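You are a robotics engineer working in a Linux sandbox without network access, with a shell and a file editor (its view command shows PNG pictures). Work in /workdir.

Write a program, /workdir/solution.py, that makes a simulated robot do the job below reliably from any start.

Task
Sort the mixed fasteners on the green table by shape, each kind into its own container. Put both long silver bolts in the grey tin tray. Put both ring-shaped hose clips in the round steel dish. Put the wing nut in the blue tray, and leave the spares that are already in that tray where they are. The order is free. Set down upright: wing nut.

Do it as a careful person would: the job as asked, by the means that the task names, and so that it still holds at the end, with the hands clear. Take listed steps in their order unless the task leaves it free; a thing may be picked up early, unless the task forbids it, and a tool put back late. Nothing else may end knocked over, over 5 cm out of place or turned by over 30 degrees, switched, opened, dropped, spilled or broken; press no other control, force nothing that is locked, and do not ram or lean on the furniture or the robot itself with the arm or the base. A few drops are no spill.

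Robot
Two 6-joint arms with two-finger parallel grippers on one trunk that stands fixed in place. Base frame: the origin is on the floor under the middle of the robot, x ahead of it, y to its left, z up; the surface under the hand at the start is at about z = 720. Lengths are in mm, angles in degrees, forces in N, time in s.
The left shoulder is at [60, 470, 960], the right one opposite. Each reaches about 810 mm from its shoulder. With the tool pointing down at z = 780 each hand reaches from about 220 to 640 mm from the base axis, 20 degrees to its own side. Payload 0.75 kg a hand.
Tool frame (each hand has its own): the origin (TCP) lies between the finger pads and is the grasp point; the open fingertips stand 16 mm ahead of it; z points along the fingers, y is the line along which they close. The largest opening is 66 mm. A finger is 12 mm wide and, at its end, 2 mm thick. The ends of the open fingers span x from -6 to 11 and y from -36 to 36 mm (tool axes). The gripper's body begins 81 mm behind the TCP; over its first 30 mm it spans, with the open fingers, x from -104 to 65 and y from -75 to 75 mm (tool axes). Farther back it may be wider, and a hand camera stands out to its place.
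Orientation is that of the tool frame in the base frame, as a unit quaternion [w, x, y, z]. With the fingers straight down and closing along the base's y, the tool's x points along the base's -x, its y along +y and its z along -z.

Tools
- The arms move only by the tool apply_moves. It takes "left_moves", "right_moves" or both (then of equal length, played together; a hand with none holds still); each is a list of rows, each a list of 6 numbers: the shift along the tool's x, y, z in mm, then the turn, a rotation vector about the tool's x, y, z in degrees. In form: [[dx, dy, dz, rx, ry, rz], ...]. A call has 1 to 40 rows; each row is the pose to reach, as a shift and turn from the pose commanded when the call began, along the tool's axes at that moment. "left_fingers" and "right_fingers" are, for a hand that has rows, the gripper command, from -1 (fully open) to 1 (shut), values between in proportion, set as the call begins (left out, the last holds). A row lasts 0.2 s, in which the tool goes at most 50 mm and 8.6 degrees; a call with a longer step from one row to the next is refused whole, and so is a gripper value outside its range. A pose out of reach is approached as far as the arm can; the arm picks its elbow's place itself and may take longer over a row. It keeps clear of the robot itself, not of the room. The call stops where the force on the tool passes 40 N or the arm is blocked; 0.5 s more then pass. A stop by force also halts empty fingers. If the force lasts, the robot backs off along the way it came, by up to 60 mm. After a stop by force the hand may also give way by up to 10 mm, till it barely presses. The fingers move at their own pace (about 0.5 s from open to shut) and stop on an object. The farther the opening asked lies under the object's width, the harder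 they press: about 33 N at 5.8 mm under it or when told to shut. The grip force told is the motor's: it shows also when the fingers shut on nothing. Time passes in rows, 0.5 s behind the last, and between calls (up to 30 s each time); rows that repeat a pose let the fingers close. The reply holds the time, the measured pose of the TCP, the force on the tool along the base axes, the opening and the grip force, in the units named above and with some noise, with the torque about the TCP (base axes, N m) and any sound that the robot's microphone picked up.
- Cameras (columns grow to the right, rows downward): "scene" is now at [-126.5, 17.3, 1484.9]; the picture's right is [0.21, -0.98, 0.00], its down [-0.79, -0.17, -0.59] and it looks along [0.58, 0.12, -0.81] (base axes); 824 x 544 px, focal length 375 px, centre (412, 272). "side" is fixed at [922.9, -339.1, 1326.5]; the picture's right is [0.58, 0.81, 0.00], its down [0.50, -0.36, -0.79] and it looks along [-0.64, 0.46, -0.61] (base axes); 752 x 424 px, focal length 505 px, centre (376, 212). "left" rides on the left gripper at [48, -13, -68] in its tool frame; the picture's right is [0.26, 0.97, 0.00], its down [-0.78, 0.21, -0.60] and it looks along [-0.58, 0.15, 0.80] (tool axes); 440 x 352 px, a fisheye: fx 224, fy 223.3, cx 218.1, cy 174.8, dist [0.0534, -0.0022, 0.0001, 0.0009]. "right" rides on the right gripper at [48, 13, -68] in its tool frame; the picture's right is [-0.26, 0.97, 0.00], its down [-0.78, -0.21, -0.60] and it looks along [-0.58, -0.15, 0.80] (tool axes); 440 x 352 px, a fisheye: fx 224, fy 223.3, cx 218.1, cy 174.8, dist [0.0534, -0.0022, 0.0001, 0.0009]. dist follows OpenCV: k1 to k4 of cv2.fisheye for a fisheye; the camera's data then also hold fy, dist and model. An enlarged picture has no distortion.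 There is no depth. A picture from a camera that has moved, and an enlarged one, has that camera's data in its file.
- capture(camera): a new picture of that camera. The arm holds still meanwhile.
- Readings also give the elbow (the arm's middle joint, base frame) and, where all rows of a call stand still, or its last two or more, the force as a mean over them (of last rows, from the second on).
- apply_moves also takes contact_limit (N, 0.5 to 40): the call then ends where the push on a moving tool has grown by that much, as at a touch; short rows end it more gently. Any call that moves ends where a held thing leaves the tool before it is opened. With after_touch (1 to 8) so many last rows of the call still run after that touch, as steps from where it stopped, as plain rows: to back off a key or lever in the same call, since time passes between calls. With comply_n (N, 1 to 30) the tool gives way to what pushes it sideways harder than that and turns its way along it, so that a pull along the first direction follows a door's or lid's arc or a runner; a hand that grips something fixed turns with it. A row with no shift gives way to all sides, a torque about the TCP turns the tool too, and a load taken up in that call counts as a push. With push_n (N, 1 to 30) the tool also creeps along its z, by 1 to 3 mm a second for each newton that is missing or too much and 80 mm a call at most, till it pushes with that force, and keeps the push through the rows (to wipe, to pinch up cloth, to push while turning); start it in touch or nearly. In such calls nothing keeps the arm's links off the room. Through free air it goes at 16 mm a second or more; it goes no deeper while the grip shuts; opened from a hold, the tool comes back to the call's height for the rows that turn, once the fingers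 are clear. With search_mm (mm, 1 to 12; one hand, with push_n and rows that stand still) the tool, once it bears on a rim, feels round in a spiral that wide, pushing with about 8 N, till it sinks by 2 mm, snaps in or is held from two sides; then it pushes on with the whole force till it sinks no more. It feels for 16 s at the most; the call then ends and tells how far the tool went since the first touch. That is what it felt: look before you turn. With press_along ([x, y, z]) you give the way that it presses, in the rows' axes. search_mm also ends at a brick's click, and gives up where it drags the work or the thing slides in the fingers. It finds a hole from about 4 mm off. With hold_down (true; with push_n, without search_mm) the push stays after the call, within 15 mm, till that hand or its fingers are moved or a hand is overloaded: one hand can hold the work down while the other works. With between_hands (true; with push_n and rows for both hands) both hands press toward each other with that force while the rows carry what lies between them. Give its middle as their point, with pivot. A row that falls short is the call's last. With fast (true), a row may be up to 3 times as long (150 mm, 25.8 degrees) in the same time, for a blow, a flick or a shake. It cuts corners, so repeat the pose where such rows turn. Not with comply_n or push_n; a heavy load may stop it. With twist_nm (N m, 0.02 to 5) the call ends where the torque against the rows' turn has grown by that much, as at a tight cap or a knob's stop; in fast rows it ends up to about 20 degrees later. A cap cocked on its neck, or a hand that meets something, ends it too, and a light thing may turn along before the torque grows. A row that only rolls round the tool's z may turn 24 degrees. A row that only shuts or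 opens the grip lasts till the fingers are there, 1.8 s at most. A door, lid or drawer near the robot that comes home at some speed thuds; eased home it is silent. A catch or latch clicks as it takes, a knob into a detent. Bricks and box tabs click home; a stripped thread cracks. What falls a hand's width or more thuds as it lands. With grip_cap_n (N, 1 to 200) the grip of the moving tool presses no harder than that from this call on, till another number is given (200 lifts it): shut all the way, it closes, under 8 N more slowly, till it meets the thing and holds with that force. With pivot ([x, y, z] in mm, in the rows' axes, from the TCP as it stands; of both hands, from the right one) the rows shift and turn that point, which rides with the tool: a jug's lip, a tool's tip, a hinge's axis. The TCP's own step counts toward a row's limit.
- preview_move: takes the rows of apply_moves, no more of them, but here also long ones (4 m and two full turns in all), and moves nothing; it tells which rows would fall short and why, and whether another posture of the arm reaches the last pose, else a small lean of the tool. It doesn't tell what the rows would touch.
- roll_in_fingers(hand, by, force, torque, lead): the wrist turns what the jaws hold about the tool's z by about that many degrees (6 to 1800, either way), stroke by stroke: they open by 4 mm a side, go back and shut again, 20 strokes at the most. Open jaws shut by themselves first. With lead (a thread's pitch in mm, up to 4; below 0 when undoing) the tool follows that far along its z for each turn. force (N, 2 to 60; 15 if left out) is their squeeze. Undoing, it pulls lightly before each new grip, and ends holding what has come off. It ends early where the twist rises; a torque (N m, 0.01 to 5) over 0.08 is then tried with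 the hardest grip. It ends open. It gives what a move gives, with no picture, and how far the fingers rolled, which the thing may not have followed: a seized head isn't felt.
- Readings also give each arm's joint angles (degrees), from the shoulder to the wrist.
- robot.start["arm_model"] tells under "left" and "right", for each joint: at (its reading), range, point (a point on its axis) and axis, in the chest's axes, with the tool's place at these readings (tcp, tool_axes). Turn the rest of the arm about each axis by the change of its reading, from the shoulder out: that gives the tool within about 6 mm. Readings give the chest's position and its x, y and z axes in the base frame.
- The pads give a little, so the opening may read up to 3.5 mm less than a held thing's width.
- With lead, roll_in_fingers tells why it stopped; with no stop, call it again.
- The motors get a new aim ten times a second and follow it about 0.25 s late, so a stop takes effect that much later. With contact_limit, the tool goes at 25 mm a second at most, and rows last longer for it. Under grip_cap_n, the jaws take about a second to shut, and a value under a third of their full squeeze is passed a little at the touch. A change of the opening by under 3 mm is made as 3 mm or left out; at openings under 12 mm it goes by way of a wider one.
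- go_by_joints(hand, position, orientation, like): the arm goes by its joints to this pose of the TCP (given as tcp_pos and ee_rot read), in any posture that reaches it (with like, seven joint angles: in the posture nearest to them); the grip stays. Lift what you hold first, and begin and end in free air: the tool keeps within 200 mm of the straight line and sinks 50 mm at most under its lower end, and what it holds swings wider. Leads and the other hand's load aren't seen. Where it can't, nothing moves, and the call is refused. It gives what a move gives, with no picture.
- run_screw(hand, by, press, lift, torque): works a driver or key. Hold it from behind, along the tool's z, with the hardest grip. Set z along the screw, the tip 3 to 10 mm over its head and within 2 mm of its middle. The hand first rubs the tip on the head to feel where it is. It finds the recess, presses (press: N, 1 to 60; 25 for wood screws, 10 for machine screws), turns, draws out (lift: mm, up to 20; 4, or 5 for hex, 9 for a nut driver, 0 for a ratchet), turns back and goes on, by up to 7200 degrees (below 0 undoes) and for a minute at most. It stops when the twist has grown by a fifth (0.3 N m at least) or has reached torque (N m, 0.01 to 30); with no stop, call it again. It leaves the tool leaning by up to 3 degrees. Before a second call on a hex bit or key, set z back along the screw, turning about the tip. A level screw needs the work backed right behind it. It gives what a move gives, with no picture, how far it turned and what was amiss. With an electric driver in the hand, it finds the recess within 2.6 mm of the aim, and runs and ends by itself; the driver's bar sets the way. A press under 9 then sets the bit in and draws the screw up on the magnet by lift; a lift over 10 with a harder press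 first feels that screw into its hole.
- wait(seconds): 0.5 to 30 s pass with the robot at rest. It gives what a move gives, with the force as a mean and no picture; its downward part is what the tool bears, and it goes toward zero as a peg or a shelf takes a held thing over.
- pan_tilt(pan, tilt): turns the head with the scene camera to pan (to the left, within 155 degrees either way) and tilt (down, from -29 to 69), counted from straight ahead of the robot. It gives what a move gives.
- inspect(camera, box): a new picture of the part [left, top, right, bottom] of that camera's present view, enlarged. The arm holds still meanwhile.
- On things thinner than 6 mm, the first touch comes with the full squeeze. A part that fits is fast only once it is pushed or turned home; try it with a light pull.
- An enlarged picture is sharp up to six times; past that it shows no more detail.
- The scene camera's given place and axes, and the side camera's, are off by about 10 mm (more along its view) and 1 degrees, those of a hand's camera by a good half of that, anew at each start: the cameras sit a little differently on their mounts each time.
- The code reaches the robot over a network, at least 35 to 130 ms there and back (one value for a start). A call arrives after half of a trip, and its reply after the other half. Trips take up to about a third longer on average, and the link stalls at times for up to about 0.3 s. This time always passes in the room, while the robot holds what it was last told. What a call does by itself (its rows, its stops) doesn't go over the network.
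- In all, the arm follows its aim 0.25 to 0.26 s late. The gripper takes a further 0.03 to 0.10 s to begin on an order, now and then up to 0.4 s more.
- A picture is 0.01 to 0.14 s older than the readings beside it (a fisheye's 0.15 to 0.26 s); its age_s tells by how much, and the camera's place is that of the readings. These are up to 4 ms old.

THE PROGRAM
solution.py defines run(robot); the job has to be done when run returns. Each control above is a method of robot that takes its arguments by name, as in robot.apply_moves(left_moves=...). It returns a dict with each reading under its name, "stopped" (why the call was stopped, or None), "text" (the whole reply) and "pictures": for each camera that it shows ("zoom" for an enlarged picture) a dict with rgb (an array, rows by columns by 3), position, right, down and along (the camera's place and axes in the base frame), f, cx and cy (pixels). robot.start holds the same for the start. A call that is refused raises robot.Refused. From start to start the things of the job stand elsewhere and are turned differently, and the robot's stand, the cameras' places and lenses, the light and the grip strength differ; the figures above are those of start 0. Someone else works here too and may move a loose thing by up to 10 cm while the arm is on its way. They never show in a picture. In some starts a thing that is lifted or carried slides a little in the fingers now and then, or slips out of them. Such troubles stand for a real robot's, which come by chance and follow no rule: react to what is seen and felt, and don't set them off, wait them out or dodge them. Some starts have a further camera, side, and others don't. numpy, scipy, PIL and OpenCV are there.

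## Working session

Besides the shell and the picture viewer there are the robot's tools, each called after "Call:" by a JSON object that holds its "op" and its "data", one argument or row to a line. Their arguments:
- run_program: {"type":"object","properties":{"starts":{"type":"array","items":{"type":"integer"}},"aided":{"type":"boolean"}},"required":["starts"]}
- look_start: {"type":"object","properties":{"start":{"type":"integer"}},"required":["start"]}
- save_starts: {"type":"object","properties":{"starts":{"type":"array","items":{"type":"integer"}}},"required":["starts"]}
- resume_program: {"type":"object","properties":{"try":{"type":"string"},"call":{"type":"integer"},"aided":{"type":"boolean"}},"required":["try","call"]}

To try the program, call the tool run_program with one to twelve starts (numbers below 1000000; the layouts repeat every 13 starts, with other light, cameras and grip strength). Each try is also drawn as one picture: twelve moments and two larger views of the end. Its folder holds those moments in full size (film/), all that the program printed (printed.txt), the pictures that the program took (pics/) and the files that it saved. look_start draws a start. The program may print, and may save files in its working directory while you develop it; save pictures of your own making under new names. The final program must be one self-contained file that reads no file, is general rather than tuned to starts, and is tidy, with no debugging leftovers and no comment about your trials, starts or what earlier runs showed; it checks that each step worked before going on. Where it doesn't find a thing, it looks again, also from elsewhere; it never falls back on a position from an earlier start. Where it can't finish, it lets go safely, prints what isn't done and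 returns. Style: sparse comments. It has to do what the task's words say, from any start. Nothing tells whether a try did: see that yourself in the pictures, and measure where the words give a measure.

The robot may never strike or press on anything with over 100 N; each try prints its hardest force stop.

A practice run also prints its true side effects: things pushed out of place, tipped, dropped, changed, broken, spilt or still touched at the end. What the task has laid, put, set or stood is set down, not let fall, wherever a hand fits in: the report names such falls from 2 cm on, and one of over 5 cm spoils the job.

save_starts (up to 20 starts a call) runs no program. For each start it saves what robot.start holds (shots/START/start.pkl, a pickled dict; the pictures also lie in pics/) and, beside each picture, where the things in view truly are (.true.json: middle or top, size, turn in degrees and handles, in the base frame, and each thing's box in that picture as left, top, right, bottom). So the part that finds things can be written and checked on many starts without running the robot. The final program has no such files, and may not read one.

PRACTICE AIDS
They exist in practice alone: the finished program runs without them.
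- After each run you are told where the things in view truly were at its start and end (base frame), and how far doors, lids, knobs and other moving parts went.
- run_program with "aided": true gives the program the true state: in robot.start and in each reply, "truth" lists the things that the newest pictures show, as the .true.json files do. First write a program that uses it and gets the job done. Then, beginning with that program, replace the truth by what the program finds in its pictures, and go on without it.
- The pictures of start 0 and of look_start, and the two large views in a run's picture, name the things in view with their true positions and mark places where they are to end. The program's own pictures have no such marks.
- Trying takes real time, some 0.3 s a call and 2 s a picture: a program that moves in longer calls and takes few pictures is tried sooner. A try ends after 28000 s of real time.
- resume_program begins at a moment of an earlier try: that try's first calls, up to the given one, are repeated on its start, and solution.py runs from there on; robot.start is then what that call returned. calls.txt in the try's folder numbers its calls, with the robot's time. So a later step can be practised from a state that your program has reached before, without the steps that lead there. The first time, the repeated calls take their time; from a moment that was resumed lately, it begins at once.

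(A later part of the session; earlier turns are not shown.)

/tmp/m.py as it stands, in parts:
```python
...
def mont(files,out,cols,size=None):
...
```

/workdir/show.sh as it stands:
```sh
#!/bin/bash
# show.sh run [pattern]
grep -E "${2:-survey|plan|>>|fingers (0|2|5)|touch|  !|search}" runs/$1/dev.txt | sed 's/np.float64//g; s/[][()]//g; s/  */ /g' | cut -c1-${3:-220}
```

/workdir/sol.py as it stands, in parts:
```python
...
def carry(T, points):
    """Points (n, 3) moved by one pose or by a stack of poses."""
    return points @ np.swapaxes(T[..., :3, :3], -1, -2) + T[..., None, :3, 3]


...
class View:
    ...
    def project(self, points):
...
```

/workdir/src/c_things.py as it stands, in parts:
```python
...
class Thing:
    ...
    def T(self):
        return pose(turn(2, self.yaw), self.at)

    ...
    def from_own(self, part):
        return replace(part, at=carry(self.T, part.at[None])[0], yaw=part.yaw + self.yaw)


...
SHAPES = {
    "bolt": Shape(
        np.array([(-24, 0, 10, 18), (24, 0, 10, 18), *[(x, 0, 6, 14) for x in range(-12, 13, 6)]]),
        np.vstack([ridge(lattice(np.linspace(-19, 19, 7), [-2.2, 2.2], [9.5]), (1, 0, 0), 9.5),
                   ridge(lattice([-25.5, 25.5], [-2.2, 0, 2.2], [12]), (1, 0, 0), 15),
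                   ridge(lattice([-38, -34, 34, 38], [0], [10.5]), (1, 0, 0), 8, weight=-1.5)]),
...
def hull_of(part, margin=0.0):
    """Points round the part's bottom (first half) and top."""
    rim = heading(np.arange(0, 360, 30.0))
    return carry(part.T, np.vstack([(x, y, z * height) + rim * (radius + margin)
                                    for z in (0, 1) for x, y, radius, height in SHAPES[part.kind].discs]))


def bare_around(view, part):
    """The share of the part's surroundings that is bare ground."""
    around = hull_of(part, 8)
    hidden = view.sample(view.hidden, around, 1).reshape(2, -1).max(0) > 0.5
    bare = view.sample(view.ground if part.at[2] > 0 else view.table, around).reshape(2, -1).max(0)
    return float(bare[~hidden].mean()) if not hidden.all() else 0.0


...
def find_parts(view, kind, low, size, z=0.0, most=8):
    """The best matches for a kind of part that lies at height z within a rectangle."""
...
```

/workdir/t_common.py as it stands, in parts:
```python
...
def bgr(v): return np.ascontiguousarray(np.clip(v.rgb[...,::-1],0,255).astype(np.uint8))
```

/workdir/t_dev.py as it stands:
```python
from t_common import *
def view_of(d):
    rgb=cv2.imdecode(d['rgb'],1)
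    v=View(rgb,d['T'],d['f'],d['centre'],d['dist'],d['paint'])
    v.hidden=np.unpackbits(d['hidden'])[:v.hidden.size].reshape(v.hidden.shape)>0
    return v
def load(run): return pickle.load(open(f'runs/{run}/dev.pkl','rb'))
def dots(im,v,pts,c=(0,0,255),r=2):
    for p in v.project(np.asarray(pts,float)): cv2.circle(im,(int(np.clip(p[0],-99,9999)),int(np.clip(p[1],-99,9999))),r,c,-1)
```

Call:
{"op": "run_program", "data": {
  "starts": [117,118,121,122,123,124],
  "aided": true
}}

```text
start 117: the program ran to its end; ended at 249 s after 223 calls; force stops 0; side effects: none; picture: runs/026_start117/film.png
truly, at the start (base frame, mm): bolt middle [330.0, 65.0, 729.0], turned -72.0 degrees; tin scrap tray middle [449.0, -108.0, 731.0], turned -15.0 degrees; bolt middle [470.0, 35.0, 729.0], turned -180.0 degrees; hose clip middle [304.0, 246.0, 726.0], turned -118.0 degrees; steel parts dish middle [433.0, 237.0, 741.0], turned 89.0 degrees; hose clip middle [460.0, 100.0, 726.0], turned 66.0 degrees; wing nut middle [265.0, 62.0, 730.0], turned -146.0 degrees; blue spares tray middle [624.0, 133.0, 731.0], turned -114.0 degrees; spark plug middle [582.0, -67.0, 728.0], turned 160.0 degrees; spare fibre washer middle [589.0, 261.0, 720.0], turned -106.0 degrees; clear glass fuse middle [565.0, -190.0, 723.0], turned 110.0 degrees; blown glass fuse middle [595.0, -150.0, 723.0], turned 55.0 degrees; copper wire reel middle [653.0, -47.0, 744.0], turned 100.0 degrees; spare fibre washer middle [599.0, 154.0, 722.0], turned -121.0 degrees; black test probe middle [625.0, 385.0, 725.0], turned -180.0 degrees; multimeter dial middle [618.0, 485.0, 751.0], turned to -0.0 degrees (shut -48.0, open 48.0)
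truly, at the end (base frame, mm): bolt middle [474.0, -117.0, 731.0], turned -131.0 degrees; tin scrap tray middle [449.0, -108.0, 731.0], turned -15.0 degrees; bolt middle [426.0, -107.0, 731.0], turned -144.0 degrees; hose clip middle [442.0, 204.0, 740.0], turned -117.0 degrees; steel parts dish middle [433.0, 236.0, 741.0], turned 88.0 degrees; hose clip middle [423.0, 257.0, 740.0], turned 81.0 degrees; wing nut middle [591.0, 115.0, 732.0], turned -30.0 degrees; blue spares tray middle [624.0, 133.0, 731.0], turned -114.0 degrees; multimeter dial middle [618.0, 485.0, 751.0], turned to -0.0 degrees (shut -48.0, open 48.0); pliers middle [582.0, -317.0, 728.0], turned 102.0 degrees; pink multimeter middle [615.0, 485.0, 738.0], turned 90.0 degrees; spare fibre washer middle [589.0, 261.0, 720.0], turned -106.0 degrees; black test probe middle [625.0, 385.0, 725.0], turned -180.0 degrees; clear glass fuse middle [565.0, -190.0, 723.0], turned 110.0 degrees
truly, parts that move: multimeter dial turns from -48 (shut) to 48 (open) degrees: -0 at the start, -0 to -0 on the way, -0 at the end
All parts are in their containers.

start 118: the program ran to its end; ended at 248 s after 223 calls; force stops 0; side effects: none; picture: runs/026_start118/film.png
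truly, at the start (base frame, mm): bolt middle [359.0, -246.0, 729.0], turned -166.0 degrees; tin scrap tray middle [463.0, -186.0, 731.0], turned -86.0 degrees; bolt middle [367.0, -151.0, 729.0], turned -76.0 degrees; hose clip middle [277.0, -7.0, 726.0], turned -46.0 degrees; steel parts dish middle [346.0, 198.0, 741.0], turned 170.0 degrees; hose clip middle [354.0, 40.0, 726.0], turned -84.0 degrees; wing nut middle [406.0, -30.0, 730.0], turned -117.0 degrees; blue spares tray middle [605.0, 27.0, 731.0], turned -86.0 degrees; spark plug middle [582.0, -167.0, 728.0], turned 160.0 degrees; clear glass fuse middle [565.0, -290.0, 723.0], turned 110.0 degrees; blown glass fuse middle [595.0, -250.0, 723.0], turned 55.0 degrees; spare fibre washer middle [569.0, 80.0, 722.0], turned -81.0 degrees; spare fibre washer middle [574.0, 34.0, 722.0], turned -93.0 degrees; copper wire reel middle [653.0, -147.0, 744.0], turned 100.0 degrees; insulating tape middle [645.0, -265.0, 729.0], turned 90.0 degrees; blue spare coil middle [629.0, -4.0, 733.0], turned -48.0 degrees
truly, at the end (base frame, mm): bolt middle [461.0, -161.0, 731.0], turned -150.0 degrees; tin scrap tray middle [464.0, -185.0, 731.0], turned -86.0 degrees; bolt middle [463.0, -212.0, 731.0], turned -150.0 degrees; hose clip middle [336.0, 223.0, 740.0], turned -47.0 degrees; steel parts dish middle [346.0, 198.0, 741.0], turned 170.0 degrees; hose clip middle [352.0, 174.0, 740.0], turned -106.0 degrees; wing nut middle [604.0, 70.0, 732.0], turned -20.0 degrees; blue spares tray middle [605.0, 27.0, 731.0], turned -86.0 degrees; pliers middle [582.0, -417.0, 728.0], turned 102.0 degrees; clear glass fuse middle [565.0, -290.0, 723.0], turned 110.0 degrees; top left parts cabinet drawer middle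 [574.0, 761.0, 968.0], slid to 0.0 (shut 0.0, open 125.0); multimeter dial middle [618.0, 385.0, 751.0], turned to -0.0 degrees (shut -48.0, open 48.0); pink multimeter middle [615.0, 385.0, 738.0], turned 90.0 degrees; second left parts cabinet drawer middle [574.0, 761.0, 895.0], slid to 0.0 (shut 0.0, open 125.0); blown glass fuse middle [595.0, -250.0, 723.0], turned 55.0 degrees
truly, parts that move: multimeter dial turns from -48 (shut) to 48 (open) degrees: -0 at the start, -0 to -0 on the way, -0 at the end; top left parts cabinet drawer slides from 0 (shut) to 125 (open) mm: 0 at the start, 0 to 0 on the way, 0 at the end; second left parts cabinet drawer slides from 0 (shut) to 125 (open) mm: 0 at the start, 0 to 0 on the way, 0 at the end
All parts are in their containers.

start 121: the program ran to its end; ended at 990 s after 733 calls; force stops 0; side effects: none; picture: runs/026_start121/film.png
truly, at the start (base frame, mm): bolt middle [230.0, -33.0, 729.0], turned 87.0 degrees; tin scrap tray middle [354.0, -166.0, 731.0], turned 76.0 degrees; bolt middle [398.0, -45.0, 729.0], turned 129.0 degrees; hose clip middle [300.0, 168.0, 726.0], turned -100.0 degrees; steel parts dish middle [359.0, 308.0, 741.0], turned -65.0 degrees; hose clip middle [391.0, 49.0, 726.0], turned -52.0 degrees; wing nut middle [451.0, 113.0, 730.0], turned -85.0 degrees; blue spares tray middle [592.0, 82.0, 731.0], turned 10.0 degrees; clear glass fuse middle [515.0, -190.0, 723.0], turned 110.0 degrees; spark plug middle [532.0, -68.0, 728.0], turned 160.0 degrees; blown glass fuse middle [545.0, -150.0, 723.0], turned 55.0 degrees; insulating tape middle [595.0, -165.0, 729.0], turned 90.0 degrees; copper wire reel middle [603.0, -47.0, 744.0], turned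 100.0 degrees; solder reel middle [600.0, -230.0, 733.0], turned 120.0 degrees; spare fibre washer middle [544.0, 40.0, 722.0], turned 15.0 degrees; pliers middle [532.0, -318.0, 728.0], turned 102.0 degrees
truly, at the end (base frame, mm): bolt middle [359.0, -183.0, 731.0], turned 41.0 degrees; tin scrap tray middle [354.0, -166.0, 731.0], turned 76.0 degrees; bolt middle [365.0, -136.0, 731.0], turned 9.0 degrees; hose clip middle [370.0, 284.0, 740.0], turned -97.0 degrees; steel parts dish middle [359.0, 308.0, 741.0], turned -65.0 degrees; hose clip middle [351.0, 333.0, 740.0], turned -152.0 degrees; wing nut middle [625.0, 64.0, 732.0], turned -31.0 degrees; blue spares tray middle [592.0, 82.0, 731.0], turned 10.0 degrees; multimeter dial middle [568.0, 485.0, 751.0], turned to -0.0 degrees (shut -48.0, open 48.0); pliers middle [532.0, -318.0, 728.0], turned 102.0 degrees; pink multimeter middle [565.0, 485.0, 738.0], turned 90.0 degrees; black test probe middle [575.0, 385.0, 725.0], turned -180.0 degrees; clear glass fuse middle [515.0, -190.0, 723.0], turned 110.0 degrees; red test probe middle [575.0, 590.0, 725.0], turned 180.0 degrees; solder reel middle [600.0, -230.0, 733.0], turned 120.0 degrees
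truly, parts that move: multimeter dial turns from -48 (shut) to 48 (open) degrees: -0 at the start, -0 to -0 on the way, -0 at the end
the fallen nut is not where it was
the fallen nut is not where it was
the fallen nut is not where it was
the fallen nut is not where it was
Not done: 1 wing nut(s) not seen in the blue tray

start 122: the program ran to its end; ended at 393 s after 337 calls; force stops 0; side effects: none; picture: runs/026_start122/film.png
truly, at the start (base frame, mm): bolt middle [219.0, -11.0, 729.0], turned 92.0 degrees; tin scrap tray middle [339.0, -226.0, 731.0], turned 138.0 degrees; bolt middle [439.0, -32.0, 729.0], turned -32.0 degrees; hose clip middle [318.0, 101.0, 726.0], turned -93.0 degrees; steel parts dish middle [385.0, 259.0, 741.0], turned -6.0 degrees; hose clip middle [409.0, 132.0, 726.0], turned -104.0 degrees; wing nut middle [341.0, -38.0, 730.0], turned 34.0 degrees; blue spares tray middle [580.0, 72.0, 732.0], turned -120.0 degrees; spark plug middle [532.0, -118.0, 728.0], turned 160.0 degrees; clear glass fuse middle [515.0, -240.0, 723.0], turned 110.0 degrees; blown glass fuse middle [545.0, -200.0, 723.0], turned 55.0 degrees; copper wire reel middle [603.0, -97.0, 744.0], turned 100.0 degrees; insulating tape middle [595.0, -215.0, 729.0], turned 90.0 degrees; spare fibre washer middle [558.0, 95.0, 724.0], turned -127.0 degrees; flux pot lid middle [635.0, -155.0, 723.0], turned 90.0 degrees; solder reel middle [600.0, -280.0, 733.0], turned 120.0 degrees
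truly, at the end (base frame, mm): bolt middle [319.0, -202.0, 730.0], turned -3.0 degrees; tin scrap tray middle [339.0, -226.0, 731.0], turned 138.0 degrees; bolt middle [362.0, -244.0, 731.0], turned 20.0 degrees; hose clip middle [294.0, 303.0, 740.0], turned -127.0 degrees; steel parts dish middle [298.0, 276.0, 741.0], turned 1.0 degrees; hose clip middle [307.0, 250.0, 740.0], turned -112.0 degrees; wing nut middle [553.0, 40.0, 732.0], turned 141.0 degrees; blue spares tray middle [580.0, 72.0, 732.0], turned -120.0 degrees; multimeter dial middle [568.0, 435.0, 751.0], turned to -0.0 degrees (shut -48.0, open 48.0); pliers middle [532.0, -368.0, 728.0], turned 102.0 degrees; pink multimeter middle [565.0, 435.0, 738.0], turned 90.0 degrees; clear glass fuse middle [515.0, -240.0, 723.0], turned 110.0 degrees; black test probe middle [575.0, 335.0, 725.0], turned -180.0 degrees; red test probe middle [575.0, 540.0, 725.0], turned 180.0 degrees; solder reel middle [600.0, -280.0, 733.0], turned 120.0 degrees; top left parts cabinet drawer middle [524.0, 811.0, 968.0], slid to 0.0 (shut 0.0, open 125.0)
truly, parts that move: multimeter dial turns from -48 (shut) to 48 (open) degrees: -0 at the start, -0 to -0 on the way, -0 at the end; top left parts cabinet drawer slides from 0 (shut) to 125 (open) mm: 0 at the start, 0 to 0 on the way, 0 at the end
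the steel dish has been moved
the right arm did not get there: out of reach
the right arm did not get there: out of reach
the right arm did not get there: out of reach
All parts are in their containers.

start 123: the program ran to its end; ended at 249 s after 221 calls; force stops 0; side effects: none; picture: runs/026_start123/film.png
truly, at the start (base frame, mm): bolt middle [320.0, -180.0, 729.0], turned 0.0 degrees; tin scrap tray middle [430.0, -130.0, 731.0], turned 90.0 degrees; bolt middle [333.0, 27.0, 729.0], turned -37.0 degrees; hose clip middle [297.0, 248.0, 726.0], turned 92.0 degrees; steel parts dish middle [418.0, 265.0, 741.0], turned 177.0 degrees; hose clip middle [412.0, 43.0, 726.0], turned 144.0 degrees; wing nut middle [359.0, -28.0, 730.0], turned -6.0 degrees; blue spares tray middle [616.0, 87.0, 731.0], turned 131.0 degrees; spark plug middle [532.0, -117.0, 728.0], turned 160.0 degrees; clear glass fuse middle [515.0, -240.0, 723.0], turned 110.0 degrees; blown glass fuse middle [545.0, -200.0, 723.0], turned 55.0 degrees; copper wire reel middle [603.0, -97.0, 744.0], turned 100.0 degrees; insulating tape middle [595.0, -215.0, 729.0], turned 90.0 degrees; solder reel middle [600.0, -280.0, 733.0], turned 120.0 degrees; flux pot lid middle [635.0, -155.0, 723.0], turned 90.0 degrees; pliers middle [532.0, -367.0, 728.0], turned 102.0 degrees
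truly, at the end (base frame, mm): bolt middle [430.0, -158.0, 731.0], turned 28.0 degrees; tin scrap tray middle [430.0, -130.0, 731.0], turned 90.0 degrees; bolt middle [426.0, -111.0, 731.0], turned -132.0 degrees; hose clip middle [412.0, 282.0, 740.0], turned 84.0 degrees; steel parts dish middle [418.0, 265.0, 741.0], turned 177.0 degrees; hose clip middle [420.0, 229.0, 740.0], turned 156.0 degrees; wing nut middle [573.0, 109.0, 732.0], turned -20.0 degrees; blue spares tray middle [616.0, 86.0, 731.0], turned 131.0 degrees; multimeter dial middle [568.0, 435.0, 751.0], turned to -0.0 degrees (shut -48.0, open 48.0); pliers middle [532.0, -367.0, 728.0], turned 102.0 degrees; pink multimeter middle [565.0, 435.0, 738.0], turned 90.0 degrees; clear glass fuse middle [515.0, -240.0, 723.0], turned 110.0 degrees; black test probe middle [575.0, 335.0, 725.0], turned -180.0 degrees; red test probe middle [575.0, 540.0, 725.0], turned -180.0 degrees; solder reel middle [600.0, -280.0, 733.0], turned 120.0 degrees; top left parts cabinet drawer middle [524.0, 811.0, 968.0], slid to 0.0 (shut 0.0, open 125.0)
truly, parts that move: multimeter dial turns from -48 (shut) to 48 (open) degrees: -0 at the start, -0 to -0 on the way, -0 at the end; top left parts cabinet drawer slides from 0 (shut) to 125 (open) mm: 0 at the start, 0 to 0 on the way, 0 at the end
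All parts are in their containers.

start 124: the program ran to its end; ended at 252 s after 218 calls; force stops 0; side effects: none; picture: runs/026_start124/film.png
truly, at the start (base frame, mm): bolt middle [255.0, -123.0, 729.0], turned -86.0 degrees; tin scrap tray middle [399.0, -158.0, 731.0], turned -55.0 degrees; bolt middle [292.0, -42.0, 729.0], turned -107.0 degrees; hose clip middle [271.0, 66.0, 726.0], turned -10.0 degrees; steel parts dish middle [368.0, 367.0, 741.0], turned -140.0 degrees; hose clip middle [390.0, 116.0, 726.0], turned -179.0 degrees; wing nut middle [396.0, 174.0, 730.0], turned 125.0 degrees; blue spares tray middle [635.0, 113.0, 731.0], turned -122.0 degrees; spare fibre washer middle [580.0, 85.0, 722.0], turned -92.0 degrees; spare fibre washer middle [615.0, 137.0, 722.0], turned -130.0 degrees; black test probe middle [575.0, 385.0, 725.0], turned -180.0 degrees; spark plug middle [532.0, -68.0, 728.0], turned 160.0 degrees; yellow spare coil middle [659.0, 100.0, 733.0], turned -128.0 degrees; clear glass fuse middle [515.0, -190.0, 723.0], turned 110.0 degrees; blue spare coil middle [688.0, 145.0, 733.0], turned -114.0 degrees; multimeter dial middle [568.0, 485.0, 751.0], turned to -0.0 degrees (shut -48.0, open 48.0)
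truly, at the end (base frame, mm): bolt middle [414.0, -174.0, 731.0], turned -101.0 degrees; tin scrap tray middle [399.0, -158.0, 731.0], turned -55.0 degrees; bolt middle [386.0, -138.0, 731.0], turned -131.0 degrees; hose clip middle [342.0, 351.0, 740.0], turned 64.0 degrees; steel parts dish middle [368.0, 367.0, 741.0], turned -140.0 degrees; hose clip middle [392.0, 379.0, 740.0], turned -121.0 degrees; wing nut middle [612.0, 98.0, 732.0], turned 141.0 degrees; blue spares tray middle [635.0, 113.0, 731.0], turned -122.0 degrees; multimeter dial middle [568.0, 485.0, 751.0], turned to -0.0 degrees (shut -48.0, open 48.0); pliers middle [532.0, -318.0, 728.0], turned 102.0 degrees; pink multimeter middle [565.0, 485.0, 738.0], turned 90.0 degrees; black test probe middle [575.0, 385.0, 725.0], turned -180.0 degrees; clear glass fuse middle [515.0, -190.0, 723.0], turned 110.0 degrees; red test probe middle [575.0, 590.0, 725.0], turned 180.0 degrees
truly, parts that move: multimeter dial turns from -48 (shut) to 48 (open) degrees: -0 at the start, -0 to -0 on the way, -0 at the end
All parts are in their containers.
```

```bash
cd /workdir && ./show.sh 026_start122 '.' 170 | grep -B7 -A1 'out of reach' | grep -v survey | head -40; ./show.sh 026_start121 'plan|>>|look|search' 130 | sed -n '/plan wing/,$p' | grep -A3 -m1 -B4 'searched' | head; python3 - <<'EOF'
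from t_dev import *
L=load('026_start121'); T=[e for e in L if e[0]=='top']; ims=[]
v=view_of(T[-1][1]); home=Thing(**T[-1][2]['blue tray']); laid=[home.from_own(Thing(**p)) for p in T[-1][4] if p['kind']=='wing nut'][0]; print(laid)
views=[v]+[view_of(e[2]) for e in L if e[0]=='look' and e[5] is not None and np.linalg.norm(e[5][:2]-laid.at[:2])<20 and e[4]>60][:2]
for v in views:
    ps=find_parts(v,'wing nut',laid.at[:2]-30,(60,60),2,most=2)
    print([(p.at,round(p.score,2),round(bare_around(v,p),2)) for p in ps])
    im=bgr(v); p=ps[0]; dots(im,v,carry(p.T,SHAPES[p.kind].ridges[:,:3]),r=1); dots(im,v,hull_of(p,8),(0,255,255),1); uv=v.project(laid.at).astype(int); ims.append(cv2.resize(im[uv[1]-100:uv[1]+100,uv[0]-100:uv[0]+100],None,fx=2,fy=2))
mont(ims,'v/a.png',3)
EOF
```

```text
 look 131 z60 err 0.1 1.3 0.8 dfix 2.8 0.8 0.1 -0.4 -0.2 0.5 w41.0
 look 133 z23 err -0.5 -0.8 -1.4 dfix -0.6 -1.5 0.7 0.2 -0.4 -0.3 w41.0
 touch 0.8 dz1.4 from 6.6 5.7 3.8 1.9 0.9 0.8 0.9 1.1 1.4 xy 2. -0.4
 fingers 52 ->52.0 419. 134.7 8. 
>> the steel dish has been moved; looking again
 plan bolt right 30 224. -12. 9. 96. 0. 22. 328. -205. 9. 80. 0. 0. lift 34. 34.
>> the right arm did not get there: out of reach; looking again
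--
 fingers 0 ->39.4 421.4 133. 7.3
 look 197 z61 err 0.1 -3.7 0.6 dfix -2.3 -1.8 -0.6 -0.3 0.1 -0.2 w39.4
 look 200 z38 err -1.4 -0.1 0.3 dfix NOREG w39.4
 touch -0.7 dz-0.1 from 5.5 4.7 2.9 0.3 -0.8 -0.7 -0.6 -0.6 -0.5 -0.3 -0.1 xy 2.7 -3.8
 fingers 52 ->52.4 312.2 249.3 21.2
 plan bolt right 41 224. -11. 9. 96. 0. 30. 328. -205. 9. 80. 0. 0. lift 34. 34.
>> the right arm did not get there: out of reach; looking again
--
 fingers 0 ->39.2 326. 102.8 7.6
 look 258 z52 err 0.3 -1.8 1.7 dfix -3.8 1.1 -1.2 -0.6 -0.3 -0.2 w39.2
 look 261 z39 err 0.7 1.1 1.1 dfix NOREG w39.2
 touch -0.9 dz-0.1 from 7.3 4.5 2.4 -0.1 -0.4 -0.9 -0.9 -0.8 -0.7 -0.4 -0.6 -0.1 xy -0.1 0.9
 fingers 52 ->52.1 296.6 301.7 22.3
 plan bolt right 48 224. -11. 10. 83. -10. 30. 330. -207. 10. 80. -10. 0. lift 34. 34.
>> the right arm did not get there: out of reach; looking again
 look 260 z130 err -5.5 -0.9 -6.6 dfix -1.2 -1.4 0.7 -0.8 0.2 0.5 w65.6
 look 263 z130 err -4.1 -0.1 -7.3 dfix 0.6 0.9 -0.6 0.8 -0.5 -0. w65.6
 look 266 z130 err -5.3 0.1 -19.3 dfix 0.2 0.9 -0.3 0.5 0.4 -0.2 w65.6
 look 269 z130 err -6. -4. -9.3 dfix -3. -2.2 2. -1.6 0.3 0.5 w65.6
 searched 'bolt', 227., -38., 0.21, 'fall', 545., -159., 0.04 in 'bolt', 363., -139., 0.22, 'hose', 346., 321., 0.37, 'hose', 366.
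 plan bolt right 23 227. -38. 9. 90. 0. 22. 350. -189. 9. 40. 0. 0. lift 34. 34.
 look 273 z62 err 1.8 3. 1. dfix -0.4 1.4 1. -1.7 -0.6 -0. w27.0
 look 275 z29 err 0.5 -0.7 1.2 dfix 0.1 0.3 0. -0.1 0.2 -0.1 w27.0
Thing(kind='wing nut', at=array([622.2,  58.7,   2. ]), yaw=np.float64(149.9980470510603), score=1.0)
[(array([620.7,  58.8,   2. ]), -0.02, 1.0)]
[(array([618.8,  60.7,   2. ]), -0.05, 0.96)]
[(array([620.9,  56.5,   2. ]), -0.06, 1.0)]
```

View /workdir/v/a.png

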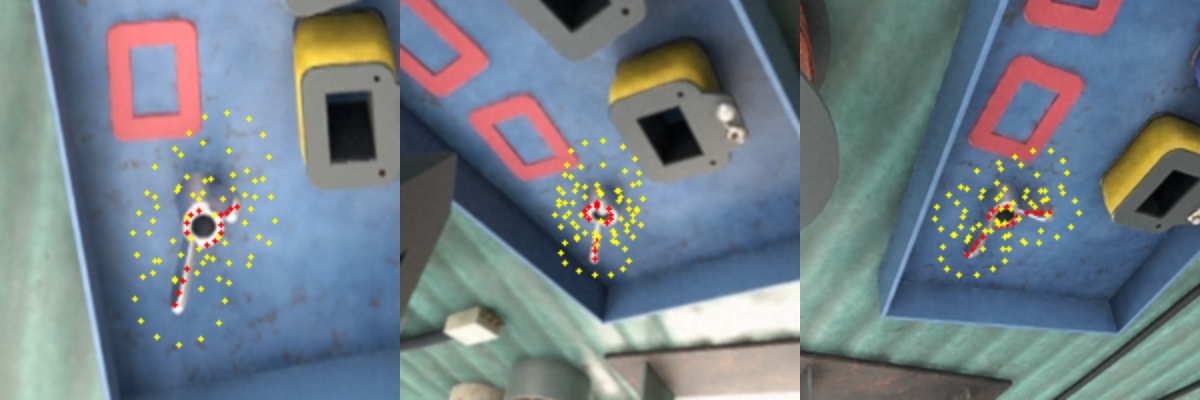

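```bash
cd /workdir && ls && wc -l src/*.py && cat build.sh && ls runs 2>/dev/null | tail -20
```

```text
__pycache__
bolts.pkl
build.sh
cal.pkl
close.pkl
edit.py
mont.py
pics
runs
shots
show.sh
sol.py
solution.py
src
src_bak1
src_bak2
src_bak3
start0
t_b2.py
t_bolt.py
t_cal.py
t_cal2.py
t_common.py
t_dev.py
t_eval.py
t_fallen.py
t_head.py
t_inside.py
t_looks.py
t_marg.py
t_nudge.py
t_plan.py
t_red.py
t_red2.py
t_stray.py
t_tops.py
t_vac.py
t_vac2.py
tops.pkl
v
   91 src/a_head.py
  219 src/b_view.py
  334 src/c_things.py
  291 src/d_arm.py
  342 src/e_plan.py
  402 src/f_job.py
   62 src/x_base.py
   80 src/x_vis.py
   35 src/y_exp1.py
   40 src/y_exp2.py
   67 src/z_dev.py
 1963 total
#!/bin/bash
# build.sh -> sol.py (clean); build.sh dev -> solution.py with logging; build.sh final -> clean solution.py
cd /workdir; cat src/[a-h]_*.py > sol.py
[ "$1" = dev ] && cat sol.py src/z_dev.py > solution.py
[ "$1" = final ] && cp sol.py solution.py
python3 -m py_compile sol.py
023_start49
023_start50
024_start101
024_start102
024_start112
024_start113
024_start114
024_start47
025_start115
025_start116
025_start117
025_start118
025_start119
025_start120
026_start117
026_start118
026_start121
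026_start122
026_start123
026_start124
```

```bash
cd /workdir && cat src/a_head.py src/b_view.py
```

```text
"""Sort bolts, hose clips and a wing nut into their containers.

The head camera maps the table from above. Every hand picture is matched to the table's
texture in that map, which tells where the hand truly is. The map's frame is the base frame
with the table top at z = 0. Lengths are in mm, angles in degrees.
"""
from copy import copy
from dataclasses import dataclass, replace
from functools import cached_property
from itertools import product

import cv2
import numpy as np
from scipy.optimize import least_squares
from scipy.spatial.transform import Rotation

TABLE_Z = 720.0
MAP_LOW = np.array([150.0, -480.0])
MAP_SIZE = np.array([660.0, 960.0])
MAP_RES = 0.6
UP = np.array([0.0, 0.0, 1.0])


class Trouble(Exception):
    """A step did not work; look again and plan anew."""


# ---------------------------------------------------------------- geometry

def turn(axis, angle):
    """Rotation matrices about the x (0), y (1) or z (2) axis."""
    a = np.radians(np.asarray(angle, float))
    i, j = (axis + 1) % 3, (axis + 2) % 3
    R = np.zeros(a.shape + (3, 3))
    R[..., axis, axis] = 1
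    R[..., i, i] = R[..., j, j] = np.cos(a)
    R[..., j, i] = np.sin(a)
    R[..., i, j] = -np.sin(a)
    return R


def pose(R, p):
    T = np.zeros(np.broadcast_shapes(np.shape(R)[:-2], np.shape(p)[:-1]) + (4, 4))
    T[..., :3, :3], T[..., :3, 3], T[..., 3, 3] = R, p, 1
    return T


def carry(T, points):
    """Points (n, 3) moved by one pose or by a stack of poses."""
    return points @ np.swapaxes(T[..., :3, :3], -1, -2) + T[..., None, :3, 3]


def nudged(T, change):
    """T shifted by change[:3] and turned about its own origin by the rotation vector change[3:]."""
    R = Rotation.from_rotvec(change[3:], degrees=True).as_matrix()
    return pose(R @ T[..., :3, :3], T[..., :3, 3] + change[:3])


def difference(T, base):
    """The change for which nudged(base, change) is T."""
    R = Rotation.from_matrix(T[:3, :3] @ base[:3, :3].T)
    return np.r_[T[:3, 3] - base[:3, 3], R.as_rotvec(degrees=True)]


def wrap(angle, period=360):
    return (angle + period / 2) % period - period / 2


def heading(angle):
    a = np.radians(angle)
    return np.stack([np.cos(a), np.sin(a), np.zeros_like(a)], -1)


def lattice(*axes):
    return np.stack(np.meshgrid(*axes, indexing="ij"), -1).reshape(-1, len(axes))


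def plane(low, size, res, z):
    """A level grid of points: rows run along x, columns along y."""
    x, y = (low[k] + res * np.arange(int(size[k] / res), dtype=np.float32) for k in (0, 1))
    return np.stack(np.broadcast_arrays(x[:, None], y[None], np.float32(z)), -1)


def blur(image, sigma):
    return cv2.GaussianBlur(image.astype(np.float32), (0, 0), sigma)


def disc(radius):
    r = np.arange(-int(radius), int(radius) + 1)
    return (np.hypot(r[:, None], r) <= radius).astype(np.uint8)


# ---------------------------------------------------------------- pictures

class View:
    """A picture, its lens, and its camera's pose in the map's frame."""

    def __init__(self, rgb, T, f, centre, dist=None, paint=None):
        self.rgb, self.T, self.dist = rgb, T, dist
        self.f, self.centre = np.asarray(f, float), np.asarray(centre, float) - 0.5
        self.paint = self.table_paint() if paint is None else paint
        self.hidden = rgb.max(2) == 0
        self.metal_floor = False

    @classmethod
    def of(cls, reply, paint=None):
        pic = next(iter(reply["pictures"].values()))
        R = Rotation.from_matrix(np.c_[pic["right"], pic["down"], pic["along"]]).as_matrix()
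        dist = pic["dist"] if pic.get("model") == "fisheye" else None
        return cls(pic["rgb"], pose(R, pic["position"] - TABLE_Z * UP),
                   (pic["f"], pic.get("fy", pic["f"])), (pic["cx"], pic["cy"]), dist, paint)

    @property
    def eye(self):
        return self.T[:3, 3]

    def project(self, points):
        d = (points - self.eye.astype(points.dtype)) @ self.T[:3, :3].astype(points.dtype)
        if self.dist is None:
            scale = 1 / np.maximum(d[..., 2], 1e-3)
        else:
            r = np.maximum(np.hypot(d[..., 0], d[..., 1]), 1e-6)
            a = np.arctan2(r, d[..., 2])
            scale = a * np.polyval([*self.dist[::-1], 1], a * a) / r
        return (self.centre + self.f * d[..., :2] * scale[..., None]).astype(np.float32)

    def sample(self, image, points, outside=0):
        """The image's values where the points appear."""
        uv = np.clip(self.project(points), -9, 9999).reshape(-1, 2)
        count = len(uv)
        uv = np.pad(uv, ((0, 1024 - count % 1024), (0, 0))).reshape(-1, 1024, 2)
        values = cv2.remap(image.astype(np.float32, copy=False), uv, None, cv2.INTER_LINEAR,
                           borderValue=(outside,) * 4)
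        return values.reshape((-1,) + image.shape[2:])[:count].reshape(points.shape[:-1] + image.shape[2:])

    def cover(self, points, margin=0):
        """The pixels that the points' hull covers."""
        mask = np.zeros(self.hidden.shape, np.uint8)
        cv2.fillConvexPoly(mask, cv2.convexHull(np.clip(self.project(points), -5000, 5000).astype(np.int32)), 1)
        return cv2.dilate(mask, disc(margin)) > 0

    def hide(self, hulls):
        for points in hulls:
            self.hidden |= self.cover(points, 2)

    @cached_property
    def log(self):
        return np.log(blur(self.rgb, 0.8) + 4)

    def table_paint(self):
        """How green and how blue the table's paint looks to this camera."""
        r, g, b = self.log[::3, ::3].reshape(-1, 3).T
        green = g - (r + b) / 2
        painted = (green > 0.09) & (green < 0.35) & (g > 3.6)
        if painted.sum() < 200:
            return 0.17, -0.07
        return float(np.median(green[painted])), float(np.median((b - g)[painted]))

    @cached_property
    def green(self):
        """0 on neutral things, 1 on the table."""
        return self.log @ np.float32([-0.5, 1, -0.5]) / self.paint[0]

    @cached_property
    def blue(self):
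        """About 0 on the table and on metal, 0.3 on the blue tray."""
        return self.log[..., 2] - self.log[..., 1] - self.paint[1]

    @cached_property
    def shine(self):
        """High on the upward faces of metal parts."""
        grey = -np.abs(np.minimum(self.green, 1.4) + 0.3)
        warm = np.clip(self.log[..., 0] - self.log[..., 2], -0.6, 0.4)
        return 0.34 * grey + 0.3 * warm + 0.4 * self.log[..., 1]

    @cached_property
    def light(self):
        """Brightness against the table's."""
        painted = self.green > 0.6
        level = float(np.median(self.log[..., 1][painted])) if painted.sum() > 500 else 4.8
        return np.exp(self.log[..., 1] - level)

    @cached_property
    def table(self):
        green, blue = blur(self.green, 1.2), blur(self.blue, 1.2)
        return (green > 0.36) & (green < 2.0) & (np.abs(blue) < 0.12) & (self.light > 0.4) & ~self.hidden

    @cached_property
    def washers(self):
        """The flat red spares in the blue tray."""
        return cv2.dilate(np.uint8((self.green < -1.6) & (self.blue > 0)), disc(3)) > 0

    @cached_property
    def ground(self):
        """What lies about level with the table: its paint, and the blue tray's floor."""
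        return self.table | ((np.abs(blur(self.blue, 1.2) - 0.34) < 0.15) | self.washers) & ~self.hidden


def stitch(tiles):
    """Pictures taken from one place, joined into one that looks straight down."""
    grid = plane(MAP_LOW, MAP_SIZE, MAP_RES, 0)
    total, weight = np.zeros(grid.shape, np.float32), np.zeros(grid.shape[:2], np.float32)
    for tile in tiles:
        inside = np.pad(np.ones(np.subtract(tile.rgb.shape[:2], 6), np.uint8), 3)
        w = tile.sample(cv2.distanceTransform(inside, cv2.DIST_L2, 3) ** 2, grid)
        total += tile.sample(tile.rgb, grid) * w[..., None]
        weight += w
    eye = tiles[0].eye
    R = np.array([[0, 1, 0], [1, 0, 0], [0, 0, -1.0]])
    return View(total / np.maximum(weight, 1e-6)[..., None], pose(R, eye), (eye[2] / MAP_RES,) * 2,
                (eye[:2] - MAP_LOW)[::-1] / MAP_RES + 0.5)


def table_texture(view, low, size, res, reach=np.inf):
    """The paint's fine pattern seen from above, at even contrast, and where it is seen."""
    grid = plane(low, size, res, 0)
    seen = view.sample(view.ground, grid) > 0.99
    seen &= np.linalg.norm(grid[..., :2] - view.eye[:2], axis=-1) < reach
    seen = cv2.erode(seen.astype(np.uint8), disc(2)).astype(np.float32)
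    log = view.sample(view.log, grid)
    layers = np.dstack([log[..., 1], log[..., 1] - log[..., 0]]) * seen[..., None]

    def smooth(image, sigma):
        return blur(image, sigma) / (blur(seen, sigma)[..., None] + 1e-4)

    detail = (smooth(layers, 0.9) - smooth(layers, 4.5)) * seen[..., None]
    power = smooth(detail ** 2, 9).sum(2, keepdims=True)
    return detail / np.sqrt(power + 0.005 ** 2), seen


class TableMap:
    """The table's texture, against which a hand camera's pose is measured."""

    def __init__(self):
        self.levels = {}

    def draw(self, top):
        self.levels = {res: table_texture(top, MAP_LOW, MAP_SIZE, res)[0] for res in (MAP_RES, 2 * MAP_RES)}

    def match(self, view, res, half, search):
        """Table points as the view has them, and where the map has the same patches."""
        full = self.levels[res]
        reach = max(1.8 * view.eye[2], 190)
        first = np.clip((view.eye[:2] - reach - MAP_LOW) // res, 0, np.subtract(full.shape[:2], 60)).astype(int)
        count = np.minimum(int(2 * reach / res), full.shape[:2] - first)
        low = MAP_LOW + first * res
        texture, seen = table_texture(view, low, (count + 0.5) * res, res, reach)
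        s = int(search / res)
        full = cv2.copyMakeBorder(full, s, s, s, s, cv2.BORDER_CONSTANT)[first[0]:, first[1]:]
        pairs = []
        for i, j in lattice(range(half, count[0] - half, half), range(half, count[1] - half, half)):
            window = np.s_[i - half:i + half + 1, j - half:j + half + 1]
            if not seen[i, j] or seen[window].mean() < 0.65:
                continue
            around = full[i - half:i + half + 2 * s + 1, j - half:j + half + 2 * s + 1]
            fit = cv2.matchTemplate(around, texture[window], cv2.TM_CCORR) / (2 * half + 1) ** 2
            a, b = np.unravel_index(fit.argmax(), fit.shape)
            if 0 < a < 2 * s and 0 < b < 2 * s and fit[a, b] > 0.2:
                shift = np.array([a + summit(fit[a - 1:a + 2, b]), b + summit(fit[a, b - 1:b + 2])]) - s
                pairs.append([(i, j), (i, j) + shift])
        return low + res * np.reshape(pairs, (-1, 2, 2)).transpose(1, 0, 2)

    def locate(self, view, doubt):
        """Correct the view's pose. Returns the matched rays and map points, or None."""
        guess = view.T
        for res, half, search in ((2 * MAP_RES, 16, doubt), (MAP_RES, 20, 6), (MAP_RES, 20, 3)):
            here, there = self.match(view, res, half, search)
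            good = cv2.findHomography(here, there, cv2.RANSAC, 2.5 * res)[1] if len(here) >= 8 else None
            if good is None or good.sum() < (7 if search == doubt else 20):
                view.T = guess
                return None
            good = good.ravel() > 0
            rays = (np.c_[here[good], np.zeros(good.sum())] - view.eye) @ view.T[:3, :3]
            there = there[good]

            def misfit(change):
                return np.r_[(on_table(nudged(guess, change), rays) - there).ravel(),
                             change * [0.02, 0.02, 0.02, 0.3, 0.3, 0.3]]

            fit = least_squares(misfit, difference(view.T, guess), loss="soft_l1", f_scale=res / 2)
            view.T = nudged(guess, fit.x)
        if np.median(np.abs(fit.fun)) > 0.7 or np.abs(fit.x[3:]).max() > min(doubt ** 2 / 50, 20):
            view.T = guess
            return None
        return rays, there


def summit(three):
    """Offset of the peak of a parabola through three values."""
    a, b, c = three
    return 0.5 * (a - c) / np.minimum(a - 2 * b + c, -1e-9)


def on_table(T, rays, z=0):
    d = rays @ T[:3, :3].T
    return T[:2, 3] + d[..., :2] * (z - T[2, 3]) / d[..., 2:]


def head_tilt(top, sightings):
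    """The turn of the head camera that makes its map agree best with the hand pictures."""
    head_rays = [(np.c_[there, np.zeros(len(there))] - top.eye) @ top.T[:3, :3] for _, _, there in sightings]

    def misfit(x):
        head = nudged(top.T, np.r_[0, 0, 0, x[:2], 0])
        parts = [on_table(nudged(T, change), rays) - on_table(head, seen)
                 for (T, rays, _), seen, change in zip(sightings, head_rays, x[2:].reshape(-1, 6))]
        return np.r_[np.concatenate(parts).ravel(), 0.5 * x[:2]]

    return least_squares(misfit, np.zeros(2 + 6 * len(sightings)), loss="soft_l1", f_scale=0.3).x[:2]
```

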